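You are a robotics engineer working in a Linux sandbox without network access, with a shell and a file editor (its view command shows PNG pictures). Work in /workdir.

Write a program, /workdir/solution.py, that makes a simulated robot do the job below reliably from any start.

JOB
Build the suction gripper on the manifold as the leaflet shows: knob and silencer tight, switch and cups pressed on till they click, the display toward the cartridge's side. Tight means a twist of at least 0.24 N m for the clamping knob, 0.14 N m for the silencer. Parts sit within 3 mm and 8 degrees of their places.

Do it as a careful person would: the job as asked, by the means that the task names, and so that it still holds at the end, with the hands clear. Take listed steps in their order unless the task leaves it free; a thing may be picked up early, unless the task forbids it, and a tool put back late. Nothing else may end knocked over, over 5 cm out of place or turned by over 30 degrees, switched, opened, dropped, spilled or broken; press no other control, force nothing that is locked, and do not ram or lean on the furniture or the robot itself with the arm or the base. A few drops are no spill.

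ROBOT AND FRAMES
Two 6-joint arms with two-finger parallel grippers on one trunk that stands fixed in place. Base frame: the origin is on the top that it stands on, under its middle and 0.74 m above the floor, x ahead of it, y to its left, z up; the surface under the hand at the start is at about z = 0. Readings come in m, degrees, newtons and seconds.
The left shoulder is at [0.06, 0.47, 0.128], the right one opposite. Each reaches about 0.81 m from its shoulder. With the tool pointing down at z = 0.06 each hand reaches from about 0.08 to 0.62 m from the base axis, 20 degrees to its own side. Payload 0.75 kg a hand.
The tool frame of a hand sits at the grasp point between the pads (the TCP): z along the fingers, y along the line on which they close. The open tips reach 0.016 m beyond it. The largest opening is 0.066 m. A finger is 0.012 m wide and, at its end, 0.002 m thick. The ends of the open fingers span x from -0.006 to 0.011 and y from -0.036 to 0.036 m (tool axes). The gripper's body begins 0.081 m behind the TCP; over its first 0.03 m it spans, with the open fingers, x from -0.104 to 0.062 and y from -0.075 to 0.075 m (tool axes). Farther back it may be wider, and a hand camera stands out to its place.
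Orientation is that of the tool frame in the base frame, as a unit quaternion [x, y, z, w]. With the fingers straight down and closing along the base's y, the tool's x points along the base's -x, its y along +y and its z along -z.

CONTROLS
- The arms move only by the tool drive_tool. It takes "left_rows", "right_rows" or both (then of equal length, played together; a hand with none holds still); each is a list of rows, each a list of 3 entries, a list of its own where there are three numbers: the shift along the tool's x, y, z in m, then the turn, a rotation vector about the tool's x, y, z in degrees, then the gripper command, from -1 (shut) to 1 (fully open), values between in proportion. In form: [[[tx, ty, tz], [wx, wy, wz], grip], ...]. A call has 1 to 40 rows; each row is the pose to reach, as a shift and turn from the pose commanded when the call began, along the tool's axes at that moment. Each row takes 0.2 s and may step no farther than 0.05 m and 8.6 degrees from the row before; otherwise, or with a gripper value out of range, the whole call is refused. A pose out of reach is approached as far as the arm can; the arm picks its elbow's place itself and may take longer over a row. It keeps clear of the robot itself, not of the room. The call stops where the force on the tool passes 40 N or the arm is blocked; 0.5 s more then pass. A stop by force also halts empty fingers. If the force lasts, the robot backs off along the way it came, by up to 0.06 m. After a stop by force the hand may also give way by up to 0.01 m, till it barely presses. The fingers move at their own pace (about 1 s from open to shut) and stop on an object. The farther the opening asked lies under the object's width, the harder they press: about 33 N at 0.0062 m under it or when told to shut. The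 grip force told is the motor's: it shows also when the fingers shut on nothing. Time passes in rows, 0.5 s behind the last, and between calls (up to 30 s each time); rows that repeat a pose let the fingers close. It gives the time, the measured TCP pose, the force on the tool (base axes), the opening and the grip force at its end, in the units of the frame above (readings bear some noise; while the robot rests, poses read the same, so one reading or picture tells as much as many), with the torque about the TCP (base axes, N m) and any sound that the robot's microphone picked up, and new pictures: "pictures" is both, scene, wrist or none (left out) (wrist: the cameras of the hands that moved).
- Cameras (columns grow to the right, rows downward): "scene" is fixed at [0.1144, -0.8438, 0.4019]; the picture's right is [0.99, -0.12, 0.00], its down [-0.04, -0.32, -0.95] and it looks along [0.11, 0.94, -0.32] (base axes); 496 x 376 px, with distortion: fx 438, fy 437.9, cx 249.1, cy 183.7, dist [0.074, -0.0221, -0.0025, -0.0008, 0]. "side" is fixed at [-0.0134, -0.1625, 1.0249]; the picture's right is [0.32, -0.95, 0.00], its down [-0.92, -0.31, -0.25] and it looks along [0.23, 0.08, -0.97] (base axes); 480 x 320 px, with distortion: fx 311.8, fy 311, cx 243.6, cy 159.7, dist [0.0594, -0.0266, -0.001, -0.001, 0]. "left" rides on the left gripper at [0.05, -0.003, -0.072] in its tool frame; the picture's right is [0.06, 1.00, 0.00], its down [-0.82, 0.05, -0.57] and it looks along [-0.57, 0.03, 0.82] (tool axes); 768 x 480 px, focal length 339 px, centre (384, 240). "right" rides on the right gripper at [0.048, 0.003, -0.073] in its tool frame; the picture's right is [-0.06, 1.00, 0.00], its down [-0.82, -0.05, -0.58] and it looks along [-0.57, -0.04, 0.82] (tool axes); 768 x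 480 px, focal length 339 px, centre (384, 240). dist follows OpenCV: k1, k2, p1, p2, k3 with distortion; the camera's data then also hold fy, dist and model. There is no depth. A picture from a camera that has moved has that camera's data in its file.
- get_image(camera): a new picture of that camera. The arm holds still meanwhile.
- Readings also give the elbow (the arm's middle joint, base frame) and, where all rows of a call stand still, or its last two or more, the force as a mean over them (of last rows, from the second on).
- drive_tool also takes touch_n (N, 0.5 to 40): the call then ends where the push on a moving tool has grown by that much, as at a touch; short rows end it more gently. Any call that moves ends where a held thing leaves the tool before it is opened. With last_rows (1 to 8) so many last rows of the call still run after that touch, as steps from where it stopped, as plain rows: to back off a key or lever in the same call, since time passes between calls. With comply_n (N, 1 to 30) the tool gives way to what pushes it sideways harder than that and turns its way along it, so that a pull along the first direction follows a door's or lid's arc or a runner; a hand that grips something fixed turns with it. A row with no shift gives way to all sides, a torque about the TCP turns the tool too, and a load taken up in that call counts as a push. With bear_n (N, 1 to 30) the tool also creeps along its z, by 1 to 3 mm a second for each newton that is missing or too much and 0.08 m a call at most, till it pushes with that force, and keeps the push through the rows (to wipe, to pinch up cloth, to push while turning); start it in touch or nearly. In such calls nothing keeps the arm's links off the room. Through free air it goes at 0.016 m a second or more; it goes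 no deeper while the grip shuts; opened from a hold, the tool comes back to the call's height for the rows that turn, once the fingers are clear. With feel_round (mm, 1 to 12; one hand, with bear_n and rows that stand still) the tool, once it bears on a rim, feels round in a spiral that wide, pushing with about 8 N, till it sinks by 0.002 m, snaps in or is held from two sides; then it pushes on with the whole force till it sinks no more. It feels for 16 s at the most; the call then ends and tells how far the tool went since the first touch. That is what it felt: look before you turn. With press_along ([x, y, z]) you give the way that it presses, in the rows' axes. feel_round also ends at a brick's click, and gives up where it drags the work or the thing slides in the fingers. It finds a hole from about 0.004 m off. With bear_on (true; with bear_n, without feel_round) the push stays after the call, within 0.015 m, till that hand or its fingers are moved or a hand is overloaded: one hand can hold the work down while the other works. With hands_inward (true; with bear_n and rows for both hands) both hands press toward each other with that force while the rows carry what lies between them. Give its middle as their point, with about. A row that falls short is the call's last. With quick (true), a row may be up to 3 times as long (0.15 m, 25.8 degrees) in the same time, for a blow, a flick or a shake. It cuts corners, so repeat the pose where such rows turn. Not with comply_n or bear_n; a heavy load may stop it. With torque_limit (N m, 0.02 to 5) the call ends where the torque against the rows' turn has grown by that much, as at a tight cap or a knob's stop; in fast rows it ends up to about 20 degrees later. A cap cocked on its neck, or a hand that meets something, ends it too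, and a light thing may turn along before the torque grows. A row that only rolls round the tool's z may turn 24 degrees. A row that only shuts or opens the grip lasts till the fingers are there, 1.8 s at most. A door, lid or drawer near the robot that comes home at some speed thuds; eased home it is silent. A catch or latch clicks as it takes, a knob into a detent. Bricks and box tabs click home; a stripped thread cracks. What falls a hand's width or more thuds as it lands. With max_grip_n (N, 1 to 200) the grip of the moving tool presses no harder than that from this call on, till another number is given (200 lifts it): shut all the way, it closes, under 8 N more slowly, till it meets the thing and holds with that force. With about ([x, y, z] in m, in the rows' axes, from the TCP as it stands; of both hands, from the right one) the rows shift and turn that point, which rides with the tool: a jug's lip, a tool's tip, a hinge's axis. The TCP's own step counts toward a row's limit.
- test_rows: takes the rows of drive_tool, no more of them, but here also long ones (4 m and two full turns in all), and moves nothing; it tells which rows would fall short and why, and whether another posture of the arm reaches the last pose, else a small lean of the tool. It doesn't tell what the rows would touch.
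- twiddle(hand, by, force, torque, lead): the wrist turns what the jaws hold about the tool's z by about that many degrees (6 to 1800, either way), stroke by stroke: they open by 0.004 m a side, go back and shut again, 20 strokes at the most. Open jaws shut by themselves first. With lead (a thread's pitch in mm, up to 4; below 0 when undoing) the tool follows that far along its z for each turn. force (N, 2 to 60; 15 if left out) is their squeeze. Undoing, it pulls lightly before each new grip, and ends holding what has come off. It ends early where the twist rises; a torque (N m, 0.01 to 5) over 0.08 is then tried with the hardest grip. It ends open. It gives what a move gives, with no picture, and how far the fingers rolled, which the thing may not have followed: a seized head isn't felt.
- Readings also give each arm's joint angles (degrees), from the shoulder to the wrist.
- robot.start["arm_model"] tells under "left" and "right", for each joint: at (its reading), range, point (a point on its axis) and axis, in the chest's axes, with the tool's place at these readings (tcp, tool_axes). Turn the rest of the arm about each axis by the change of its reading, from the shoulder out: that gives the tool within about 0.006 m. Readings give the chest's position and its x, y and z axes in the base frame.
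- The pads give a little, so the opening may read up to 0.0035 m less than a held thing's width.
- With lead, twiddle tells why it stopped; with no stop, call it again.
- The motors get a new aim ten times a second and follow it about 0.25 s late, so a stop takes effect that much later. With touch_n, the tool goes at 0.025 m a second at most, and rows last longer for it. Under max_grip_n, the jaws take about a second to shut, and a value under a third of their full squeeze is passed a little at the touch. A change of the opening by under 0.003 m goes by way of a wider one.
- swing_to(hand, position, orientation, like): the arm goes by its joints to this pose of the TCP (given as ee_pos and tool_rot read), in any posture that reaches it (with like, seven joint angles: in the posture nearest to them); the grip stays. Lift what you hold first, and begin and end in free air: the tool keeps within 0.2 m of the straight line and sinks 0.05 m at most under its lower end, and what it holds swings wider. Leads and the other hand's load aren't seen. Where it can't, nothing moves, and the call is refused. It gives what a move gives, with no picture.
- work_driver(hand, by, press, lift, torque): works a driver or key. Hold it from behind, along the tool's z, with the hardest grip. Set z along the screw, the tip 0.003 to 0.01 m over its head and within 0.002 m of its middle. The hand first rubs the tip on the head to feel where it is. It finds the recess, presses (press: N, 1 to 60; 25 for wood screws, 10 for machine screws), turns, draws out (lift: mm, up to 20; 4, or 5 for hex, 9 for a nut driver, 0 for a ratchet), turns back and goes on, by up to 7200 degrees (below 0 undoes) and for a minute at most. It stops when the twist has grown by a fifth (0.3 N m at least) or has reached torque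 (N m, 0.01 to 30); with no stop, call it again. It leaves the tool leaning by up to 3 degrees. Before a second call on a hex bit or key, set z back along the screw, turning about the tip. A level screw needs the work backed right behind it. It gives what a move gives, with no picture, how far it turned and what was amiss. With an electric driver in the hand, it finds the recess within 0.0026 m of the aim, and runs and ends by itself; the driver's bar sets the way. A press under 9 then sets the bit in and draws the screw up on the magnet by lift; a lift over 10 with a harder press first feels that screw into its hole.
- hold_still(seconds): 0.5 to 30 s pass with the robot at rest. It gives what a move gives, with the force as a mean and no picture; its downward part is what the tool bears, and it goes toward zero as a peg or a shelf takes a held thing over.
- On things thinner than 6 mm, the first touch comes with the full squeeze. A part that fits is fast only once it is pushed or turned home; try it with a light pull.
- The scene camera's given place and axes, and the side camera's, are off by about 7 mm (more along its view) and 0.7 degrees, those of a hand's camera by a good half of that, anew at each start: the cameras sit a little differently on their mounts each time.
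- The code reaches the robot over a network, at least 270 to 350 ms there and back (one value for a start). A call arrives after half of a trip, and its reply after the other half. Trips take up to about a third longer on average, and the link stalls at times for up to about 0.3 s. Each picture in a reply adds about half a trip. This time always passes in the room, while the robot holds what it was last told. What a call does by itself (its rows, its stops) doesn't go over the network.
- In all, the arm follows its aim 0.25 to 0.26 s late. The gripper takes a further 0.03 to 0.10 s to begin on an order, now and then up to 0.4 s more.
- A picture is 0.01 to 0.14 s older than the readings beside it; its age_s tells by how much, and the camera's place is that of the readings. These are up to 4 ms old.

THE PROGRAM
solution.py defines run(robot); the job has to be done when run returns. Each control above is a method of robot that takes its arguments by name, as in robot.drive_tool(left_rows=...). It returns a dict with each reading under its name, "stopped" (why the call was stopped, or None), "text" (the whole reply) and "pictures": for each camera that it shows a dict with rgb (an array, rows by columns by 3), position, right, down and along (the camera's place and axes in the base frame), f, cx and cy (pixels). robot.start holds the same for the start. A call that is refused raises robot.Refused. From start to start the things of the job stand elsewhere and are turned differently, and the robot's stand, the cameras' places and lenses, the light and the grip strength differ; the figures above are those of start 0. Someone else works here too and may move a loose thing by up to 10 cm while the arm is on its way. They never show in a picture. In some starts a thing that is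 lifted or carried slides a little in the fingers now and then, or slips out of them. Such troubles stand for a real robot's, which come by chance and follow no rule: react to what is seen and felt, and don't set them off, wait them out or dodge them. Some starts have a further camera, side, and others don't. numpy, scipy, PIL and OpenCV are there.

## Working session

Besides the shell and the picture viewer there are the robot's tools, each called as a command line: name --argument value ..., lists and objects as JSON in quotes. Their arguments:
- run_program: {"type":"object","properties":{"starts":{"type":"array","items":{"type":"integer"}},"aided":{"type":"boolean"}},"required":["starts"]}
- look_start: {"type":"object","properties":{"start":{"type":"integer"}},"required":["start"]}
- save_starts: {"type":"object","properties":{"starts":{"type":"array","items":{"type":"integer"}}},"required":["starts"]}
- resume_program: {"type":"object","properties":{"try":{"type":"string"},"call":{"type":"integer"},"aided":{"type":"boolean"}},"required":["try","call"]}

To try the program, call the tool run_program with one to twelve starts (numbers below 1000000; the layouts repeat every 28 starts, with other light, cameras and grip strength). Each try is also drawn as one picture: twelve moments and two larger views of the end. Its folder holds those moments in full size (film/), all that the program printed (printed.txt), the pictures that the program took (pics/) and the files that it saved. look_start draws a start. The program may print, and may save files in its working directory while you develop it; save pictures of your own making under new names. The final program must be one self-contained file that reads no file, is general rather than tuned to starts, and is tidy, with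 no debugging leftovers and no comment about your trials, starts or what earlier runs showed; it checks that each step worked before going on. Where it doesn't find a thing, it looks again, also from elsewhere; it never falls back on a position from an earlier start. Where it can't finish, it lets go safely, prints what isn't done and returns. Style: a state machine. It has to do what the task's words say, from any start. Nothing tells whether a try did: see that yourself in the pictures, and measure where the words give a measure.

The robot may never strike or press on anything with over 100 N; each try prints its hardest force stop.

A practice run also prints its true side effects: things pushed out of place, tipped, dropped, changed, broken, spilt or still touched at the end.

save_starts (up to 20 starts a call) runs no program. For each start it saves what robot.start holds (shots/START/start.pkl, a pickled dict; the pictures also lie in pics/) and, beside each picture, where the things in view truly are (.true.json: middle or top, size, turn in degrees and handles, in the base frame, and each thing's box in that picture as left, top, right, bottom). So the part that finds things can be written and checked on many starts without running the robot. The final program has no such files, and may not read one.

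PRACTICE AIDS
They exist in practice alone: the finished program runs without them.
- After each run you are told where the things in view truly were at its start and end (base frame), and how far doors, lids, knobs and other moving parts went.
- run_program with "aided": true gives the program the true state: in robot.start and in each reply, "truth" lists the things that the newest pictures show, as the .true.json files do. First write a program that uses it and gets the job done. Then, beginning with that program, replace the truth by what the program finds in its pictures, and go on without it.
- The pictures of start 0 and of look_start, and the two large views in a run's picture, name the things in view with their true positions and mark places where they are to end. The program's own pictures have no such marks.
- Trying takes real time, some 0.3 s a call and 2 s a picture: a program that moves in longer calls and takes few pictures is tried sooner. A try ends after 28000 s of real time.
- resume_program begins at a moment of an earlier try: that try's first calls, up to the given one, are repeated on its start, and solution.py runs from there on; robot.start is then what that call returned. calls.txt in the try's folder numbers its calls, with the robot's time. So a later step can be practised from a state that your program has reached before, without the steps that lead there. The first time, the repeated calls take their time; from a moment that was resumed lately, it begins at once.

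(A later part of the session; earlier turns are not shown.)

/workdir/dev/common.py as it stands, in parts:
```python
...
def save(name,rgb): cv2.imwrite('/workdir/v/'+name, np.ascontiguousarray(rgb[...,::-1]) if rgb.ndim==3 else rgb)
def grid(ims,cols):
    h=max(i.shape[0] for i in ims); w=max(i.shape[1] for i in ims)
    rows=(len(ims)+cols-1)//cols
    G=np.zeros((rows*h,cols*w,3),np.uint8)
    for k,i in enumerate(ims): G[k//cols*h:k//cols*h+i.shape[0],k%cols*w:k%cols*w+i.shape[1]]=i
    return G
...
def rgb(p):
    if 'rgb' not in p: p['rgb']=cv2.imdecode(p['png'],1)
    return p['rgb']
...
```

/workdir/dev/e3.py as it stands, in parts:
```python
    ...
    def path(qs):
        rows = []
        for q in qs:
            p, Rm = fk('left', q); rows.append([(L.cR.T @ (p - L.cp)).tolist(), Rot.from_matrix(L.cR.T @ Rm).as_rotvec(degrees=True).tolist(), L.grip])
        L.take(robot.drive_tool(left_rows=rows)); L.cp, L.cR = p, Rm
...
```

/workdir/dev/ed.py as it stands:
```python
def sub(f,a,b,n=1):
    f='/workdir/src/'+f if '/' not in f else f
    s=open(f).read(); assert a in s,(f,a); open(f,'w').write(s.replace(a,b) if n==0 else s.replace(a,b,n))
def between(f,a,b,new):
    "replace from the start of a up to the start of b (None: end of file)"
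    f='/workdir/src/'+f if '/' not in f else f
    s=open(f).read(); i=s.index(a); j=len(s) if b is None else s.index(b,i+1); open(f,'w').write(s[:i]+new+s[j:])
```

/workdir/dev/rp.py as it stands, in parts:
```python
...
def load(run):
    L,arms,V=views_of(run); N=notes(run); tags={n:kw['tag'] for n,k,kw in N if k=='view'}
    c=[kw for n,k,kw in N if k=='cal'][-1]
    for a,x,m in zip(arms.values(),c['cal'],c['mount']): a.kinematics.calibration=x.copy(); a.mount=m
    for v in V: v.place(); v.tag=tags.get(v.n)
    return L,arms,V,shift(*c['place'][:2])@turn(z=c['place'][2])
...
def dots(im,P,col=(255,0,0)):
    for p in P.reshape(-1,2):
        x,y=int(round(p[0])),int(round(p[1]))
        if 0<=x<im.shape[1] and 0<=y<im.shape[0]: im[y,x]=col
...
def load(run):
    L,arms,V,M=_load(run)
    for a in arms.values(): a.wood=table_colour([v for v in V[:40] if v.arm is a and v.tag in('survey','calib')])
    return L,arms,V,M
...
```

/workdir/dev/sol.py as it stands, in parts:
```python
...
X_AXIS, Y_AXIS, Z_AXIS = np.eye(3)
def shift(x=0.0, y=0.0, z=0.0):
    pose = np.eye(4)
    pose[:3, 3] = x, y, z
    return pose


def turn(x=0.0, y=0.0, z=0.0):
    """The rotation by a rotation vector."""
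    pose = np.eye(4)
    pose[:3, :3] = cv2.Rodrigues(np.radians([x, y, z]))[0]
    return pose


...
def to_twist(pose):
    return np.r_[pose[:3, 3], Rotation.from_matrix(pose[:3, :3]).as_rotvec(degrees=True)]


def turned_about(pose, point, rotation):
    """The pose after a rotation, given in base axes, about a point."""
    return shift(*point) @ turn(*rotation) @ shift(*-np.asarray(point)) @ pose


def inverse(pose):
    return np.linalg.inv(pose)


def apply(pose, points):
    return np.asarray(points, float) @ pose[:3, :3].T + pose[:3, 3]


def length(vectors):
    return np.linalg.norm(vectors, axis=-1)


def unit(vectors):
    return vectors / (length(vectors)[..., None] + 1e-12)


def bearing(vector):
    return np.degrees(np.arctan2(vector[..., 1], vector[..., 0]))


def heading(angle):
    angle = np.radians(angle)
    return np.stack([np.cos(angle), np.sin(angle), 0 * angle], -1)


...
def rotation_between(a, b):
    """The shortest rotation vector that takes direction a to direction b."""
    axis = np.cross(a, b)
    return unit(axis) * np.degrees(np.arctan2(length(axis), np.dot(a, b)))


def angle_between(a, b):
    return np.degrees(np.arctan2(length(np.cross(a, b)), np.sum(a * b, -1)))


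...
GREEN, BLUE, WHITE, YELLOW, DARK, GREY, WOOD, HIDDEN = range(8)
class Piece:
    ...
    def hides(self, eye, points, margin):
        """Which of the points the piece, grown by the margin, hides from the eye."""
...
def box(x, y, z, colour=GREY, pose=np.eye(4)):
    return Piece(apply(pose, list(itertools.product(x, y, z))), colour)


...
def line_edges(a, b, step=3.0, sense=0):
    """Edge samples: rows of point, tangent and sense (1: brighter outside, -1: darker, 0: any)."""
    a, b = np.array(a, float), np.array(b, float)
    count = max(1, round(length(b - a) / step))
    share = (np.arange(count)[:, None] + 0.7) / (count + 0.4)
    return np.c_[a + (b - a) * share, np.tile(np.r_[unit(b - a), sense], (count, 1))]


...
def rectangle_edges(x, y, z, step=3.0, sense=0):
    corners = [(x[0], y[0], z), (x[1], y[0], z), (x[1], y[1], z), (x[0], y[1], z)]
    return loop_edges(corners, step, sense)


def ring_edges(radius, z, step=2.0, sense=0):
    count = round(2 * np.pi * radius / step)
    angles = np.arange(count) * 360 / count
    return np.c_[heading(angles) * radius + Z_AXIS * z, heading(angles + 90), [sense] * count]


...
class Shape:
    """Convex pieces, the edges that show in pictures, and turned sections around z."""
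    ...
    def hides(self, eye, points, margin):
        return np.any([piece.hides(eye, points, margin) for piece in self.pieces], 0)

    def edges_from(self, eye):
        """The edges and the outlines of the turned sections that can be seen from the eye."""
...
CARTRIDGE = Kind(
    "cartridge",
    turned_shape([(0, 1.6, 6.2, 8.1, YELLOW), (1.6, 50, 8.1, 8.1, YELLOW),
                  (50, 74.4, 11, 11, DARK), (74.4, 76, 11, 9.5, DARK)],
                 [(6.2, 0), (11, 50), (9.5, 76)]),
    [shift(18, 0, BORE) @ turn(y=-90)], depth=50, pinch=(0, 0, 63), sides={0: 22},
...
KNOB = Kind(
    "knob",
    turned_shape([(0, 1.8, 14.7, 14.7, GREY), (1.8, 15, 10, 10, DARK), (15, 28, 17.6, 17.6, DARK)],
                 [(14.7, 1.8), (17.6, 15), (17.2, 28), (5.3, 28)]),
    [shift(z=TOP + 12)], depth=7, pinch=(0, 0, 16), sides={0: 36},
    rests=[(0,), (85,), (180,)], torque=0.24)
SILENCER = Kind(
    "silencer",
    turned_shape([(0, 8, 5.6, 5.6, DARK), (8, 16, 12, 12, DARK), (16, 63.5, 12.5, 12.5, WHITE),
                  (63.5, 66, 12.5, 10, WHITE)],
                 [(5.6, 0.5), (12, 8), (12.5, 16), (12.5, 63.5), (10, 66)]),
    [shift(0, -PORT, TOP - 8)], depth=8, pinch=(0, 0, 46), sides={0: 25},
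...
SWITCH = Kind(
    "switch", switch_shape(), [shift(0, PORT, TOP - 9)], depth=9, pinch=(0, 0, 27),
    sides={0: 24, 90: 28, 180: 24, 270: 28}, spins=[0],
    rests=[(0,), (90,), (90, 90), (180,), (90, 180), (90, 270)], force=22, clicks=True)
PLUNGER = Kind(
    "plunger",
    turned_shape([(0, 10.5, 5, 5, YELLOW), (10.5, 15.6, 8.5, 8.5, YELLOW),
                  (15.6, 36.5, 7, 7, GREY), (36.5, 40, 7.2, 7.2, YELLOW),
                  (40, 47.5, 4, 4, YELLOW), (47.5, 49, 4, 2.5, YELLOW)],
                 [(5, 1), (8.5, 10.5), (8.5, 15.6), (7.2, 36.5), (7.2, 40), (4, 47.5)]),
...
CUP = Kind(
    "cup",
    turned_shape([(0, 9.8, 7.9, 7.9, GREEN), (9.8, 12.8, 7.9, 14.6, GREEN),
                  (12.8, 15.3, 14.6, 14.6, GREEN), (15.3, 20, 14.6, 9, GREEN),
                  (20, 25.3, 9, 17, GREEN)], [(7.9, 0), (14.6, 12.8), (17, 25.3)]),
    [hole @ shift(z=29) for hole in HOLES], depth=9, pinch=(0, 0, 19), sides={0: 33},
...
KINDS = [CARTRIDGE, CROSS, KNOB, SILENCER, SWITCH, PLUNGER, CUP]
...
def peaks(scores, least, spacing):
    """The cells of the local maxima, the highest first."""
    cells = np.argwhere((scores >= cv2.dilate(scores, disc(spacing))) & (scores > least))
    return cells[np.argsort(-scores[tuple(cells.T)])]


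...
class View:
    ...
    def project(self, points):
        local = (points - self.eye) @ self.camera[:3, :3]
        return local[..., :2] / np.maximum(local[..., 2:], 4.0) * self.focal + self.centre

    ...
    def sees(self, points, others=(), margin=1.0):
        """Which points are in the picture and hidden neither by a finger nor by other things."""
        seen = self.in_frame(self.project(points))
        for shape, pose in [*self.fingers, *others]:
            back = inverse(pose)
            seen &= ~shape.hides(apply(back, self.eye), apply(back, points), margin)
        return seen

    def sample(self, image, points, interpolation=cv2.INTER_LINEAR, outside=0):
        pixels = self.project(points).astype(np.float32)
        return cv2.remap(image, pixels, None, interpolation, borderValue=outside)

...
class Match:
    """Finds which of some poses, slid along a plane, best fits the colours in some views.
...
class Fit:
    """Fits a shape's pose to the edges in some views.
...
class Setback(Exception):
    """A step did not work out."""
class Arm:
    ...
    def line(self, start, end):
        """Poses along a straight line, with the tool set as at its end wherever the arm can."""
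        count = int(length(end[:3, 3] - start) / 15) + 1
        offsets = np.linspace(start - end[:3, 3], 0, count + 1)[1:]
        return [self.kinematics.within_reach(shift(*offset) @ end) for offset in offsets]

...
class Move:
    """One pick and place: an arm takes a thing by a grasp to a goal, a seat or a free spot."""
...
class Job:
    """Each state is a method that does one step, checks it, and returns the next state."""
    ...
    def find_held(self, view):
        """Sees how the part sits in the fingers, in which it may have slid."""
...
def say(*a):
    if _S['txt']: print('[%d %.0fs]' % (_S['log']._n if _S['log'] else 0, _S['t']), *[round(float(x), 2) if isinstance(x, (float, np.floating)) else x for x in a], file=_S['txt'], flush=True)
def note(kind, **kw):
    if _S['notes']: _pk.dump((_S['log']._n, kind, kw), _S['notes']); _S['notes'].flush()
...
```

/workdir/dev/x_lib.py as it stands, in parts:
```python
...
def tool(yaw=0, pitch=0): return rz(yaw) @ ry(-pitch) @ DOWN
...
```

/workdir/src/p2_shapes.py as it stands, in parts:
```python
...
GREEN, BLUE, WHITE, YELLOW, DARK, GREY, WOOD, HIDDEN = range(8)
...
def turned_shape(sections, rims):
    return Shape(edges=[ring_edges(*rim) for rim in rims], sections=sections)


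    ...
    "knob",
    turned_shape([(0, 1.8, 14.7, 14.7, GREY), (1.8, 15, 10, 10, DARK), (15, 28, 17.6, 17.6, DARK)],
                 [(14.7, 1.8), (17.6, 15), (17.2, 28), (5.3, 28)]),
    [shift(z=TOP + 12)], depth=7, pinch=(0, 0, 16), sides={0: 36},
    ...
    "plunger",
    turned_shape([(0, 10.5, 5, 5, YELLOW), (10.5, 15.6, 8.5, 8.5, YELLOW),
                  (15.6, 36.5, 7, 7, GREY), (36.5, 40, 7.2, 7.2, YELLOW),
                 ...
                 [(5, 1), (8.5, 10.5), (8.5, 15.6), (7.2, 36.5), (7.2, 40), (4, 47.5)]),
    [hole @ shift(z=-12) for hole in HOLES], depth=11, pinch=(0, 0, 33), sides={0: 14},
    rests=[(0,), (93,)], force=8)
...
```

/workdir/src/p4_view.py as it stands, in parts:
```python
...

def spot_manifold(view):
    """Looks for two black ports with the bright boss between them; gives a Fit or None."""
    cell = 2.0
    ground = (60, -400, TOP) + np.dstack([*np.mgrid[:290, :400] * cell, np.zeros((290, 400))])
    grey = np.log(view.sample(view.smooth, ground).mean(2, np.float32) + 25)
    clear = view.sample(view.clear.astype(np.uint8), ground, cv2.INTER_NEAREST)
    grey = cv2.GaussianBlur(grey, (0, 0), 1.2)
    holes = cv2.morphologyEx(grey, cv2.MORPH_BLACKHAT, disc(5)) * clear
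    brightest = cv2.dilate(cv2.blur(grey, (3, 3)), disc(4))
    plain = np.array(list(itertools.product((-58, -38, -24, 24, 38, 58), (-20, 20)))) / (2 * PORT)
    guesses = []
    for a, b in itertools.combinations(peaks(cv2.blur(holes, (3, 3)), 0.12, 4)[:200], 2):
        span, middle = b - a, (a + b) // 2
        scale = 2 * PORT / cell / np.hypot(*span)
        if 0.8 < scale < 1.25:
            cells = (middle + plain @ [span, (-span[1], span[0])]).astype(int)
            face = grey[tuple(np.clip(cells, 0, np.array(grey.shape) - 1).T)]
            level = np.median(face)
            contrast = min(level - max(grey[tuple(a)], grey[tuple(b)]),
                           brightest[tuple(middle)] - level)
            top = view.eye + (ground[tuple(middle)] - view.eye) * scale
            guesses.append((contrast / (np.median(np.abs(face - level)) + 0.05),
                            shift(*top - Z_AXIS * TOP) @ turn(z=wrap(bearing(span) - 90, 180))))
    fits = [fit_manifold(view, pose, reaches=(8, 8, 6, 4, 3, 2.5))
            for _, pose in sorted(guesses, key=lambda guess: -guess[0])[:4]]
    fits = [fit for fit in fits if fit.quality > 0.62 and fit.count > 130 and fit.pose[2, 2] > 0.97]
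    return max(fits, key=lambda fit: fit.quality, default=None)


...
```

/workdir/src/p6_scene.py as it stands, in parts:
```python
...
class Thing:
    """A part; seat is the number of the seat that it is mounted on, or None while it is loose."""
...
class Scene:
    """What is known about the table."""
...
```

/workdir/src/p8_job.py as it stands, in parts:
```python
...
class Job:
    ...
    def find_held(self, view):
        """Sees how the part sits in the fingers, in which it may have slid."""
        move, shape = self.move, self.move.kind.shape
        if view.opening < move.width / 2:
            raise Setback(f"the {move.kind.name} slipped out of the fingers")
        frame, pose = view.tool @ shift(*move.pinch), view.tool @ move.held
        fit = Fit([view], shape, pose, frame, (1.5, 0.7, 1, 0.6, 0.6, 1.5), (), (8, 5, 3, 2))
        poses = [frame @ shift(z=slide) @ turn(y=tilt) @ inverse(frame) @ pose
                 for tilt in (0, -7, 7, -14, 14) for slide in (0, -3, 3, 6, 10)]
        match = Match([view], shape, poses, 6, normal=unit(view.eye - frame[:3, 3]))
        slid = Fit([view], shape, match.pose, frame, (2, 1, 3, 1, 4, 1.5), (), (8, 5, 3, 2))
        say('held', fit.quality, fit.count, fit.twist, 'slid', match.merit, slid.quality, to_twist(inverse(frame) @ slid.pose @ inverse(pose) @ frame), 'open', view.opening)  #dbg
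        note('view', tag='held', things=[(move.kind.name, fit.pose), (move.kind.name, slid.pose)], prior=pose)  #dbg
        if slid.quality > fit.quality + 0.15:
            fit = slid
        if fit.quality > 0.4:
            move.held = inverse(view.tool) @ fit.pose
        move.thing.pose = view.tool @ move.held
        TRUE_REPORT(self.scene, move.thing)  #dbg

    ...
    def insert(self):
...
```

View /workdir/v/a.png

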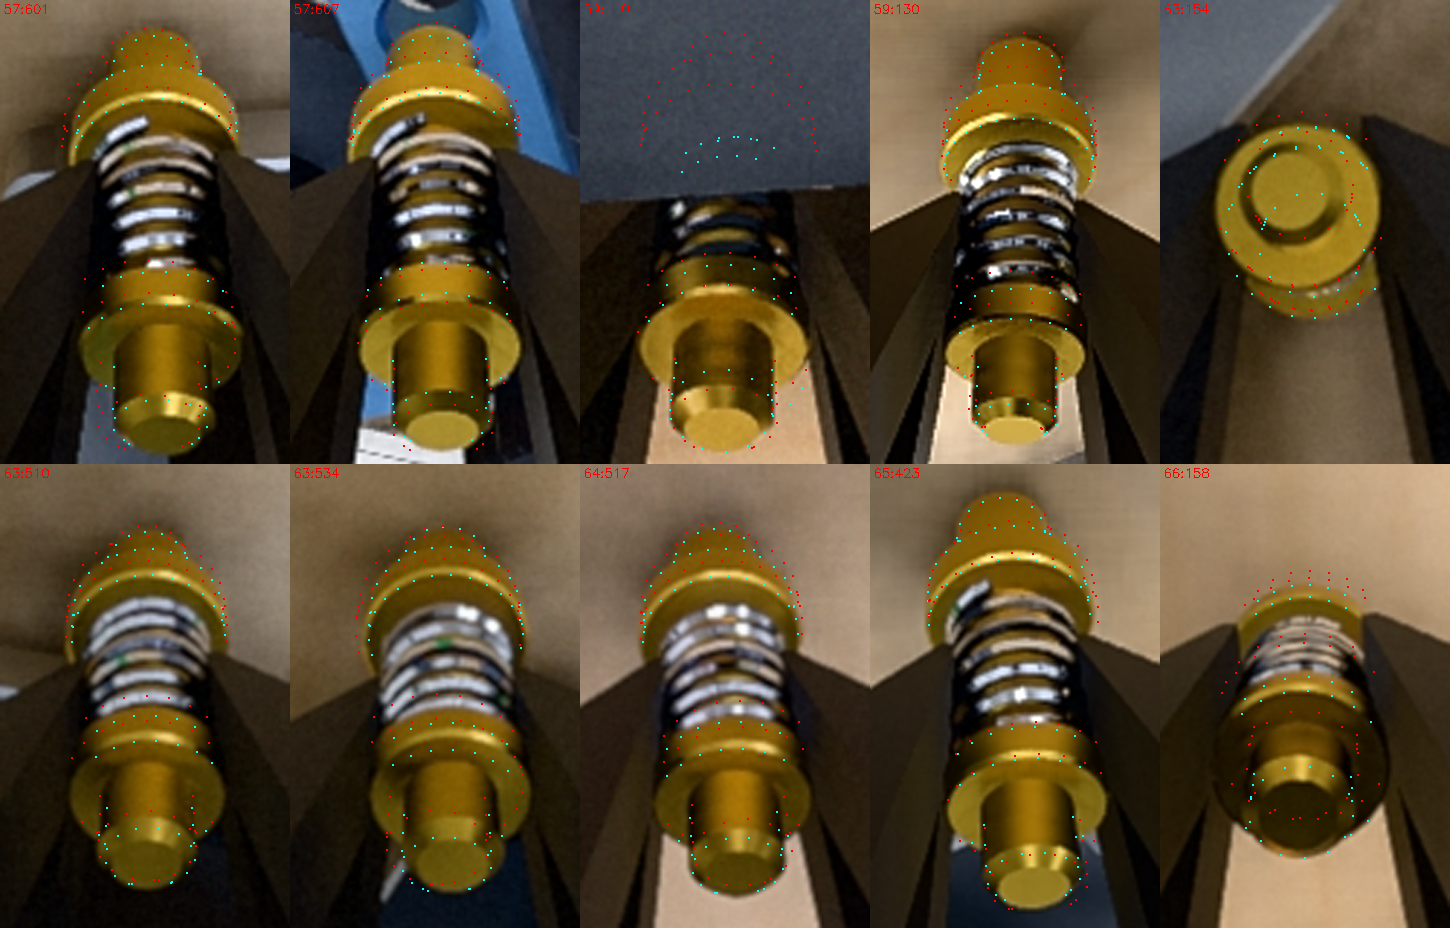

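```bash
cd /workdir/dev && cat > t35.py <<'EOF'
# edge-strength map in (r,z) for a turned part, from in-hand pictures at true poses
from rp import *
import pickle,sys
outs=[]
for K in (PLUNGER,KNOB,CUP):
    H=[h for h in pickle.load(open(f'/tmp/held_{K.name[:3]}.pkl','rb')) if h['t'].get('tilt',0)<=1]
    top=K.shape.corners[:,2].max(); R=length(K.shape.corners[:,:2]).max()
    rs=np.arange(0,R+2,.1); zs=np.arange(-2,top+2,.1); acc=np.zeros((len(zs),len(rs))); cnt=acc.copy()+1e-6; n=0
    for h in H[::max(1,len(H)//50)]:
        v=h['view']; pose=shift(*h['centre']-K.shape.middle); frame=shift(*h['centre'])@turn(*rotation_between(Z_AXIS,unit(h['centre']-v.eye)))
        m=Match([v],K.shape,[pose],4,normal=unit(v.eye-h['centre']))
        f=max([Fit([v],K.shape,p,frame,(2,2,.01,.3,.3,.3),(),(6,4,3,2)) for p in (pose,m.pose)],key=lambda f:f.quality)
        if f.quality<.45: continue
        n+=1; g=v.smooth.astype(np.float32); gx,gy=cv2.Sobel(g,-1,1,0),cv2.Sobel(g,-1,0,1)
        for a in range(0,360,10):
            loc=heading(np.float64(a))*rs[None,:,None]+Z_AXIS*zs[:,None,None]; P=apply(f.pose,loc)
            t=unit(v.project(apply(f.pose,loc+.1*heading(np.float64(a+90))))-v.project(P))
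            e=length(v.sample(gx,P)*-t[...,1:]+v.sample(gy,P)*t[...,:1])
            c=loc[::8,::8].reshape(-1,3); vis=(v.sees(apply(f.pose,c))&~K.shape.hides(apply(inverse(f.pose),v.eye),c,-1.3)).reshape(loc[::8,::8].shape[:2])
            vis=cv2.resize(np.float32(vis),e.shape[::-1]); acc+=np.sqrt(e)*vis; cnt+=vis
    im=acc/cnt*(cnt>n*2); lo,hi=np.percentile(im[im>0],[10,99.9]); im=cv2.applyColorMap(np.uint8(np.clip((im-lo)/(hi-lo),0,1)*255),cv2.COLORMAP_INFERNO)[...,::-1].copy()
    z=1.8; im=cv2.resize(im,None,fx=z,fy=z)
    for z0,z1,r0,r1,_ in K.shape.sections: cv2.line(im,(int(r0*10*z),int((z0+2)*10*z)),(int(r1*10*z),int((z1+2)*10*z)),(0,255,255),1)
    s=cv2.GaussianBlur(np.float32(acc/cnt*(cnt>n*3)),(0,0),1); print(K.name,n,[(round(rs[c[1]],1),round(zs[c[0]],1),round(float(s[tuple(c)]),1)) for c in peaks(s,0,7)[:14]])
    im=im[::-1]; o=np.zeros((960,im.shape[1]+10,3),np.uint8); o[-im.shape[0]:,:im.shape[1]]=im; outs.append(o)
save('a.png',np.hstack(outs))
EOF
time python3 t35.py | sed 's/np.float64//g'
```

```text
plunger 68 [((5.4), (22.2), 17.1), ((6.3), (25.7), 16.9), ((5.5), (24.4), 16.9), ((6.6), (19.3), 16.6), ((4.6), (15.2), 16.3), ((7.6), (29.5), 15.9), ((5.3), (27.9), 15.3), ((4.0), (47.2), 15.3), ((8.5), (15.7), 15.3), ((5.3), (31.3), 14.8), ((5.3), (32.8), 14.6), ((10.4), (29.8), 14.4), ((6.2), (34.4), 14.4), ((2.9), (48.5), 14.0)]
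knob 37 [((14.3), (3.1), 17.3), ((17.1), (28.1), 13.8), ((18.3), (26.7), 12.5), ((17.7), (15.0), 12.3), ((5.4), (27.4), 7.4), ((6.1), (28.5), 7.0), ((10.4), (2.3), 5.8), ((8.9), (-0.6), 5.7), ((19.5), (29.4), 4.5), ((16.0), (25.4), 4.5), ((16.0), (22.3), 4.2), ((12.6), (27.3), 2.5), ((12.1), (29.1), 2.5), ((10.1), (29.4), 2.5)]
cup 69 [((17.1), (25.3), 16.2), ((14.9), (13.3), 12.9), ((7.9), (-0.3), 10.8), ((8.3), (19.1), 5.5), ((10.5), (15.9), 5.4), ((12.8), (-2.0), 5.2), ((12.9), (-1.0), 5.2), ((8.2), (10.1), 5.2), ((12.7), (19.8), 5.2), ((14.6), (-2.0), 5.1), ((7.4), (8.6), 5.1), ((9.1), (11.8), 5.0), ((9.9), (13.3), 5.0), ((10.3), (11.3), 5.0)]
real	1m49.665s
user	1m49.327s
sys	0m0.608s
```

View /workdir/v/a.png

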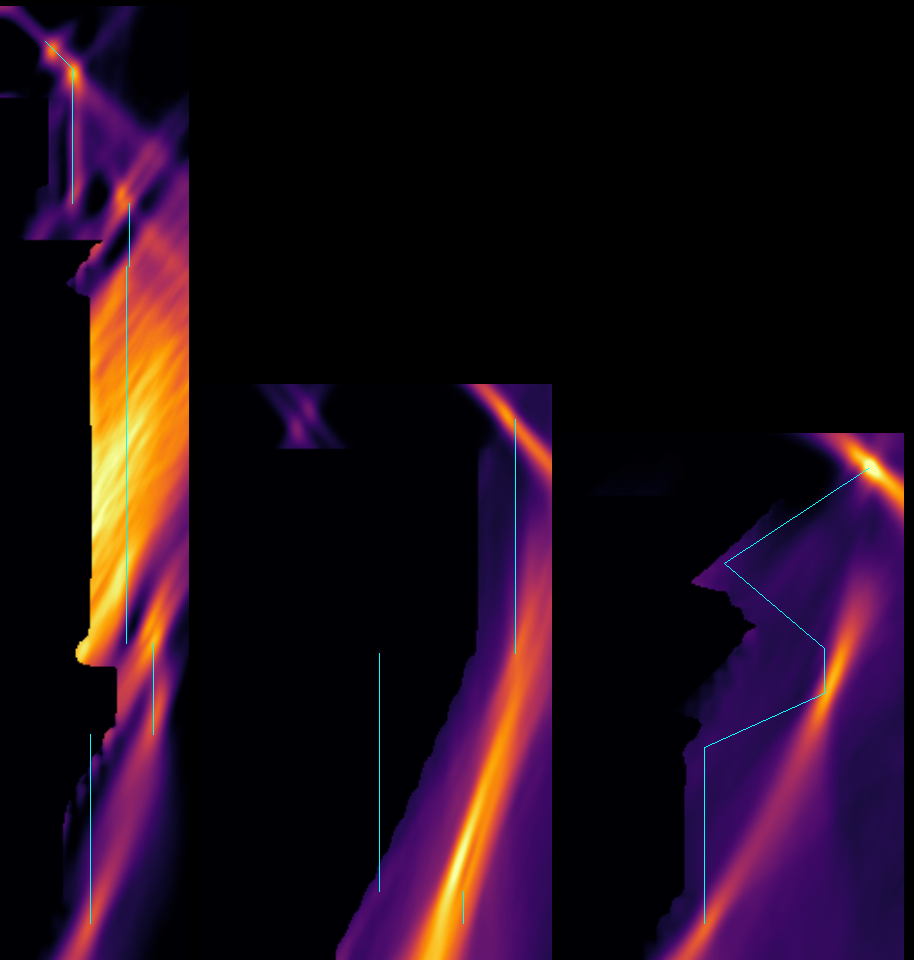

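```bash
cd /workdir/dev && cat > t36.py <<'EOF'
# benchmark of the in-hand fit on logged pictures, also with made-up slides
from rp import *
import pickle,sys,time
rng=np.random.default_rng(0)
class M: pass
for K in [k for k in KINDS if k.name[:3] in sys.argv[1:]]:
    H=[h for h in pickle.load(open(f'/tmp/held_{K.name[:3]}.pkl','rb')) if h['t'].get('tilt',0)<=1 or K is CARTRIDGE]
    for mode in ('grasp','slide','tilt'):
        E=[];Q=[];t0=time.time()
        HH=[h for h in H if (h['state']=='grasp')==(mode=='grasp')]
        for h in HH[::max(1,len(HH)//25)]:
            v=h['view']; m=Move.__new__(Move); m.kind=K; m.thing=Thing(K,h['prior']); m.held=inverse(v.tool)@h['prior']; m.width=10
            if mode!='grasp':
                p=m.pinch; m.held=shift(*rng.uniform(-1.5,1.5,3)*(1,0,1)+v.tool[2,:3]*rng.uniform(0,8 if mode=='slide' else 3)*np.array((1,0,1)))@turned_about(m.held,p,Y_AXIS*rng.uniform(-1,1)*(2 if mode=='slide' else 15))
            j=Job.__new__(Job); j.move=m; j.scene=Scene([]); j.scene.calibration.place=np.array([3000.,0,0]); j.find_held(v); pose=v.tool@m.held
            if K is CARTRIDGE: e=apply(pose,K.shape.middle)-h['centre']
            else: e=pose[:3,3]-(h['centre']-K.shape.middle)
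            E.append([length(e[:2]),e[2],angle_between(pose[:3,2],Z_AXIS if K is not CARTRIDGE else h['fits'][0][:3,2])])
        E=np.array(E); print(K.name,mode,len(E),'lateral 50/75/90/100',np.percentile(E[:,0],[50,75,90,100]),'z mean',E[:,1].mean().round(2),'tilt',np.percentile(E[:,2],[50,90,100]),round((time.time()-t0)/len(E),2),flush=True)
EOF
python3 build.py; (python3 t36.py plu kno cro > /tmp/a1 & python3 t36.py cup sil swi car > /tmp/a2; wait); cat /tmp/a1 /tmp/a2
```

```text
1946 lines
cross plate grasp 12 lateral 50/75/90/100 [0.71 1.69 2.09 3.02] z mean 0.14 tilt [0.21 0.5  0.97] 0.14
cross plate slide 23 lateral 50/75/90/100 [1.13 1.45 3.88 5.28] z mean 1.61 tilt [ 1.1  11.1  14.38] 0.14
cross plate tilt 23 lateral 50/75/90/100 [1.   2.09 2.99 3.96] z mean 1.76 tilt [ 6.85 12.12 14.79] 0.11
knob grasp 16 lateral 50/75/90/100 [1.13 1.9  2.23 2.71] z mean 0.01 tilt [1.   1.53 3.54] 0.1
knob slide 21 lateral 50/75/90/100 [1.15 1.77 2.45 2.99] z mean 1.0 tilt [2.02 6.71 8.5 ] 0.1
knob tilt 21 lateral 50/75/90/100 [1.69 2.42 3.04 5.52] z mean 0.29 tilt [ 3.79 10.69 13.04] 0.09
plunger grasp 27 lateral 50/75/90/100 [ 2.4   2.72  3.15 14.16] z mean -1.45 tilt [ 0.55  2.78 15.83] 0.08
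plunger slide 28 lateral 50/75/90/100 [2.37 2.75 2.93 3.37] z mean -0.11 tilt [0.61 1.31 2.47] 0.08
plunger tilt 28 lateral 50/75/90/100 [2.11 2.78 3.08 7.67] z mean -0.66 tilt [ 0.95  5.45 10.11] 0.07
cartridge grasp 13 lateral 50/75/90/100 [1.04 1.38 2.22 5.03] z mean 0.34 tilt [0.   5.67 7.96] 0.08
cartridge slide 25 lateral 50/75/90/100 [0.75 1.3  1.84 2.7 ] z mean -0.05 tilt [0.17 2.41 7.59] 0.07
cartridge tilt 25 lateral 50/75/90/100 [0.86 1.23 1.68 1.92] z mean -0.0 tilt [0.06 4.54 7.58] 0.06
silencer grasp 15 lateral 50/75/90/100 [0.81 0.86 1.08 5.21] z mean 0.43 tilt [0.33 0.87 1.28] 0.08
silencer slide 22 lateral 50/75/90/100 [0.76 1.07 1.56 2.92] z mean 2.55 tilt [0.67 1.36 2.58] 0.08
silencer tilt 22 lateral 50/75/90/100 [ 0.89  5.99  8.31 11.8 ] z mean 1.04 tilt [ 0.44  9.99 13.37] 0.06
switch grasp 12 lateral 50/75/90/100 [1.61 1.78 1.98 3.47] z mean -0.79 tilt [0.94 2.09 2.25] 0.08
switch slide 22 lateral 50/75/90/100 [1.13 1.53 1.95 3.53] z mean 0.92 tilt [1.17 1.99 3.66] 0.09
switch tilt 22 lateral 50/75/90/100 [1.66 3.15 4.64 5.99] z mean -0.14 tilt [ 5.21 10.06 10.6 ] 0.07
cup grasp 26 lateral 50/75/90/100 [0.87 0.96 1.17 2.01] z mean 0.78 tilt [0.4  1.07 1.64] 0.07
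cup slide 29 lateral 50/75/90/100 [0.72 0.92 1.13 3.63] z mean 0.51 tilt [0.77 2.45 6.86] 0.07
cup tilt 29 lateral 50/75/90/100 [0.79 1.05 1.21 1.68] z mean 0.66 tilt [0.78 2.52 4.33] 0.05
```

```bash
cd /workdir/dev && cat > /tmp/e.py <<'EOF'
import sys; sys.path.insert(0,'/workdir/dev')
from ed import *
between('p2_shapes.py','''    turned_shape([(0, 10.5, 5, 5, YELLOW)''','''    [hole @ shift(z=-12)''','''    turned_shape([(0, 11.6, 4.9, 4.9, YELLOW), (11.6, 15.7, 8.5, 8.5, YELLOW),
                  (15.7, 36.5, 6.9, 6.9, GREY), (36.5, 40.2, 6.9, 6.9, YELLOW),
                  (40.2, 47.2, 3.9, 3.9, YELLOW), (47.2, 48.5, 3.9, 2.8, YELLOW)],
                 [(4.9, 0.7), (8.5, 11.6), (8.5, 15.7), (6.9, 36.5), (6.9, 40.2), (3.9, 47.2),
                  (2.8, 48.5)]),
''')
sub('p2_shapes.py','(0, 1.8, 14.7, 14.7, GREY)','(0, 1.8, 14.1, 14.1, GREY)'); sub('p2_shapes.py','[(14.7, 1.8)','[(14.1, 1.8)')
sub('p4_view.py','''def spot_manifold(view):''','''def fit_held(view, kind, pose):
    """Fits a part in the fingers, in which it may have slid or tilted from the given pose."""
    frame = view.tool @ shift(*apply(inverse(view.tool) @ pose, kind.pinch))
    normal, reaches = unit(view.eye - frame[:3, 3]), (8, 5, 3, 2)

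    def matched(tilt, slide):
        guess = shift(z=-slide) @ frame @ turn(y=tilt) @ inverse(frame) @ pose
        return Match([view], kind.shape, [guess], 6, normal=normal).pose

    def rating(fit):
        change = to_twist(inverse(frame) @ fit.pose @ inverse(pose) @ frame)
        return fit.quality - length(change[:3]) / 80 - length(change[3:]) / 150

    best = max((Fit([view], kind.shape, start, frame, (1.5, 0.7, 1, 0.6, 0.6, 1.5), (), reaches)
                for start in (pose, matched(0, 0))), key=rating)
    if best.quality > 0.78:
        return best
    slid = max((Fit([view], kind.shape, matched(*way), frame, (2, 1, 2, 1, 2, 1.5), (), reaches)
                for way in itertools.product(range(-15, 16, 5), (0, 4, 8))), key=rating)
    return slid if rating(slid) > max(rating(best) + 0.03, 0.4) else best


def spot_manifold(view):''')
between('p8_job.py','''        move, shape = self.move, self.move.kind.shape
        if view.opening''','''        if fit.quality > 0.4:
            move.held''','''        move = self.move
        if view.opening < move.width / 2:
            raise Setback(f"the {move.kind.name} slipped out of the fingers")
        fit = fit_held(view, move.kind, view.tool @ move.held)
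        say('held', fit.quality, fit.count, to_twist(shift(*-move.pinch) @ inverse(view.tool) @ fit.pose @ inverse(move.held) @ shift(*move.pinch)), 'open', view.opening)  #dbg
        note('view', tag='held', things=[(move.kind.name, fit.pose)], prior=view.tool @ move.held)  #dbg
''')
EOF
python3 /tmp/e.py; python3 build.py; (python3 t36.py plu kno cro > /tmp/a1 & python3 t36.py cup sil swi car > /tmp/a2; wait); cat /tmp/a1 /tmp/a2
```

```text
1962 lines
cross plate grasp 12 lateral 50/75/90/100 [0.79 1.69 2.09 3.02] z mean 0.11 tilt [0.21 0.38 0.52] 0.05
cross plate slide 23 lateral 50/75/90/100 [0.7  0.86 1.07 1.2 ] z mean 0.09 tilt [0.43 0.87 1.63] 0.24
cross plate tilt 23 lateral 50/75/90/100 [0.73 0.85 1.02 1.17] z mean 0.06 tilt [0.45 0.99 1.55] 0.33
knob grasp 16 lateral 50/75/90/100 [1.21 1.46 1.71 2.65] z mean -0.02 tilt [0.69 1.67 2.4 ] 0.39
knob slide 21 lateral 50/75/90/100 [0.74 1.1  1.69 2.28] z mean 0.39 tilt [1.03 1.92 2.71] 0.37
knob tilt 21 lateral 50/75/90/100 [0.86 1.61 1.81 2.75] z mean -0.16 tilt [ 1.19  2.56 10.32] 0.38
plunger grasp 27 lateral 50/75/90/100 [1.22 1.78 2.48 3.38] z mean -0.57 tilt [0.77 1.29 2.15] 0.16
plunger slide 28 lateral 50/75/90/100 [0.99 1.24 1.76 2.27] z mean 0.57 tilt [0.69 1.57 2.43] 0.19
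plunger tilt 28 lateral 50/75/90/100 [1.07 1.32 1.52 2.1 ] z mean -0.01 tilt [0.95 1.95 2.36] 0.24
cartridge grasp 13 lateral 50/75/90/100 [0.63 1.35 1.61 5.05] z mean 0.25 tilt [0.   0.18 7.32] 0.1
cartridge slide 25 lateral 50/75/90/100 [0.74 1.12 1.43 2.21] z mean 0.07 tilt [0.24 0.45 7.46] 0.12
cartridge tilt 25 lateral 50/75/90/100 [0.83 1.18 1.44 1.58] z mean -0.48 tilt [ 0.2   2.51 14.09] 0.22
silencer grasp 15 lateral 50/75/90/100 [0.81 0.86 1.08 5.21] z mean 0.43 tilt [0.33 0.87 1.28] 0.04
silencer slide 22 lateral 50/75/90/100 [0.56 0.78 1.02 1.08] z mean 0.41 tilt [0.32 0.56 1.1 ] 0.19
silencer tilt 22 lateral 50/75/90/100 [0.55 0.77 0.99 1.08] z mean 0.37 tilt [0.33 0.58 1.1 ] 0.24
switch grasp 12 lateral 50/75/90/100 [1.72 1.94 2.26 3.47] z mean -0.83 tilt [1.26 2.24 2.33] 0.1
switch slide 22 lateral 50/75/90/100 [1.28 1.53 1.78 2.25] z mean -0.96 tilt [0.83 1.63 3.29] 0.13
switch tilt 22 lateral 50/75/90/100 [ 1.46  1.77  5.23 10.22] z mean -1.21 tilt [ 1.52 10.22 12.14] 0.23
cup grasp 26 lateral 50/75/90/100 [0.81 0.96 1.16 1.95] z mean 0.77 tilt [0.46 1.14 1.64] 0.07
cup slide 29 lateral 50/75/90/100 [0.77 0.91 1.04 1.32] z mean 0.73 tilt [0.54 1.6  2.65] 0.14
cup tilt 29 lateral 50/75/90/100 [0.79 1.04 1.22 1.74] z mean 0.63 tilt [0.77 2.16 4.51] 0.2
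```

```bash
cd /workdir/dev && cat > /tmp/s.py <<'EOF'
import sys; sys.path.insert(0,'/workdir/dev')
from rp import *
import pickle
ims=[]
for K in (PLUNGER,SWITCH,CUP,SILENCER,KNOB):
    H=[h for h in pickle.load(open(f'/tmp/held_{K.name[:3]}.pkl','rb')) if h['t'].get('tilt',0)<=0 and h['state']=='align']
    E=[]
    for h in H:
        v=h['view']; pose=h['prior']
        for _ in range(3): f=fit_held(v,K,pose); pose=f.pose
        R=turn(z=bearing(v.eye-h['centre']))[:3,:3]
        E.append(np.r_[(pose[:3,3]-(h['centre']-K.shape.middle))@R,np.degrees(pose[:3,2]@R)[:2],f.quality])
        if K is SWITCH and len(ims)<4:
            c=v.project(h['centre']); x0,y0=int(c[0]-100),int(c[1]-100); z=1.8
            im=cv2.resize(v.rgb[y0:y0+240,x0:x0+200],None,fx=z,fy=z,interpolation=cv2.INTER_CUBIC)
            e=K.shape.edges_from(apply(inverse(pose),v.eye)); P=apply(pose,e[:,:3]); P=(v.project(P[v.sees(P)])-(x0,y0)+.5)*z-.5
            for d in ((0,0),(1,0),(0,1),(1,1)): dots(im,P+d-.5)
            ims.append(im)
    print(K.name,len(E),np.median(E,0),np.std(E,0))
save('a.png',grid(ims,4))
EOF
python3 /tmp/s.py
```

```text
plunger 46 [-0.42  0.1   0.28 -0.05 -0.13  0.85] [0.51 0.46 0.71 0.58 0.3  0.05]
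switch 4 [-1.37  0.27 -0.47  1.25  0.03  0.89] [0.49 0.55 0.24 0.25 0.27 0.04]
cup 31 [ 0.35 -0.04  0.78  0.35  0.08  0.85] [0.55 0.44 0.43 0.77 0.31 0.04]
silencer 12 [-0.14 -0.08  0.33  0.1   0.01  0.89] [0.32 0.47 0.42 0.24 0.17 0.02]
knob 8 [-0.18  0.06 -0.01 -0.71 -0.1   0.56] [0.36 0.35 0.37 0.63 0.3  0.04]
```

View /workdir/v/a.png

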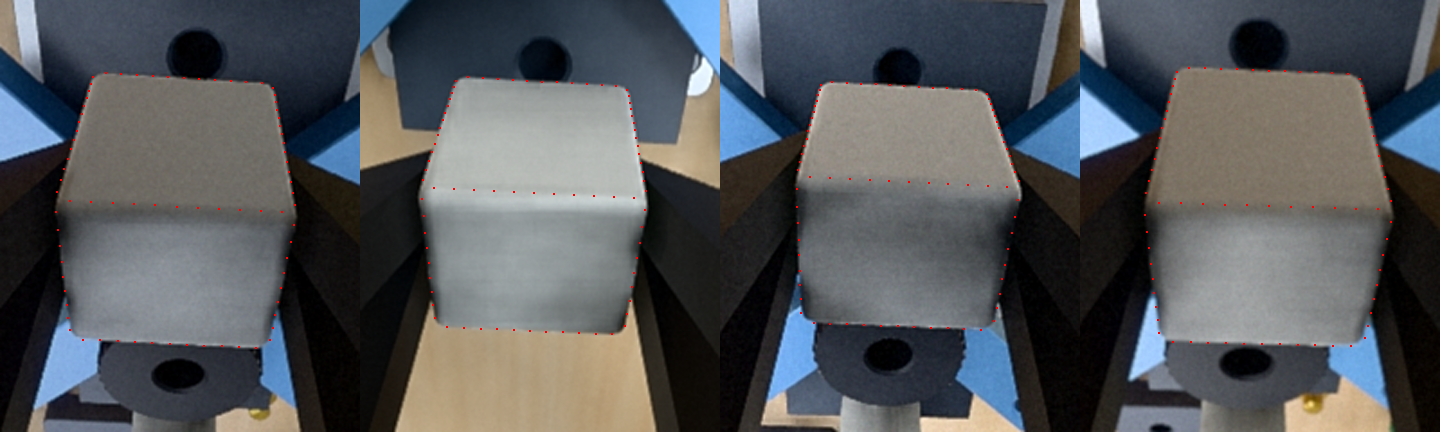

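```bash
cd /workdir/dev && cat > /tmp/s.py <<'EOF'
import sys; sys.path.insert(0,'/workdir/dev')
from rp import *
import pickle
K=SWITCH
H=[h for h in pickle.load(open(f'/tmp/held_{K.name[:3]}.pkl','rb')) if h['t'].get('tilt',0)<=1 and h['state']=='align']
print(H[0]['t'])
for X,Y,Z in [(13.8,11.8,(9,42.8)),(13.5,11.5,(9.4,42.6)),(13.5,11.5,(10,43.4)),(13.6,11.6,(10.4,43.5)),(13.4,11.4,(10.5,43.4)),(13.6,11.6,(11,43.5))]:
    x, y, z = (-X,X), (-Y,Y), Z
    edges = [rectangle_edges(x, y, level, 2.5) for level in z] + [ring_edges(5, 0.7)]
    edges += [line_edges((a, b, z[0]), (a, b, z[1]), 2.5) for a in x for b in y]
    K.shape=Shape([box(x, y, z, WHITE)], edges, [(0, z[0], 5, 5, YELLOW)])
    E=[]
    for h in H:
        v=h['view']; pose=h['prior']
        for _ in range(3): f=fit_held(v,K,pose); pose=f.pose
        R=turn(z=bearing(v.eye-h['centre']))[:3,:3]
        E.append(np.r_[(pose[:3,3]-(h['centre']-(0,0,22)))@R,np.degrees(pose[:3,2]@R)[:2],f.quality])
    print(X,Y,Z,len(E),np.median(E,0),np.std(E,0))
EOF
python3 /tmp/s.py
```

```text
{'name': 'vacuum switch', 'centre': [0.333, 0.051, 0.112], 'size': [0.024, 0.028, 0.043], 'yaw': -90.0, 'tilt': 1, 'foot_top_z': [0.091, 0.134]}
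13.8 11.8 (9, 42.8) 18 [-1.2   0.03 -0.11  0.6  -0.05  0.88] [0.5  0.53 0.58 0.62 0.38 0.03]
13.5 11.5 (9.4, 42.6) 18 [-0.03  0.02  1.54  0.59 -0.08  0.88] [0.49 0.51 0.49 0.65 0.4  0.04]
13.5 11.5 (10, 43.4) 18 [-0.19  0.04  0.73  0.87 -0.06  0.87] [0.5  0.52 0.48 0.65 0.41 0.04]
13.6 11.6 (10.4, 43.5) 18 [-0.22 -0.01  0.18  0.32 -0.04  0.87] [0.49 0.51 0.52 0.59 0.38 0.03]
13.4 11.4 (10.5, 43.4) 18 [ 0.41  0.    1.21  0.55 -0.07  0.86] [0.49 0.51 0.47 0.62 0.39 0.03]
13.6 11.6 (11, 43.5) 18 [ 0.4  -0.03  0.16 -0.54 -0.02  0.86] [0.52 0.49 0.52 0.52 0.38 0.03]
```

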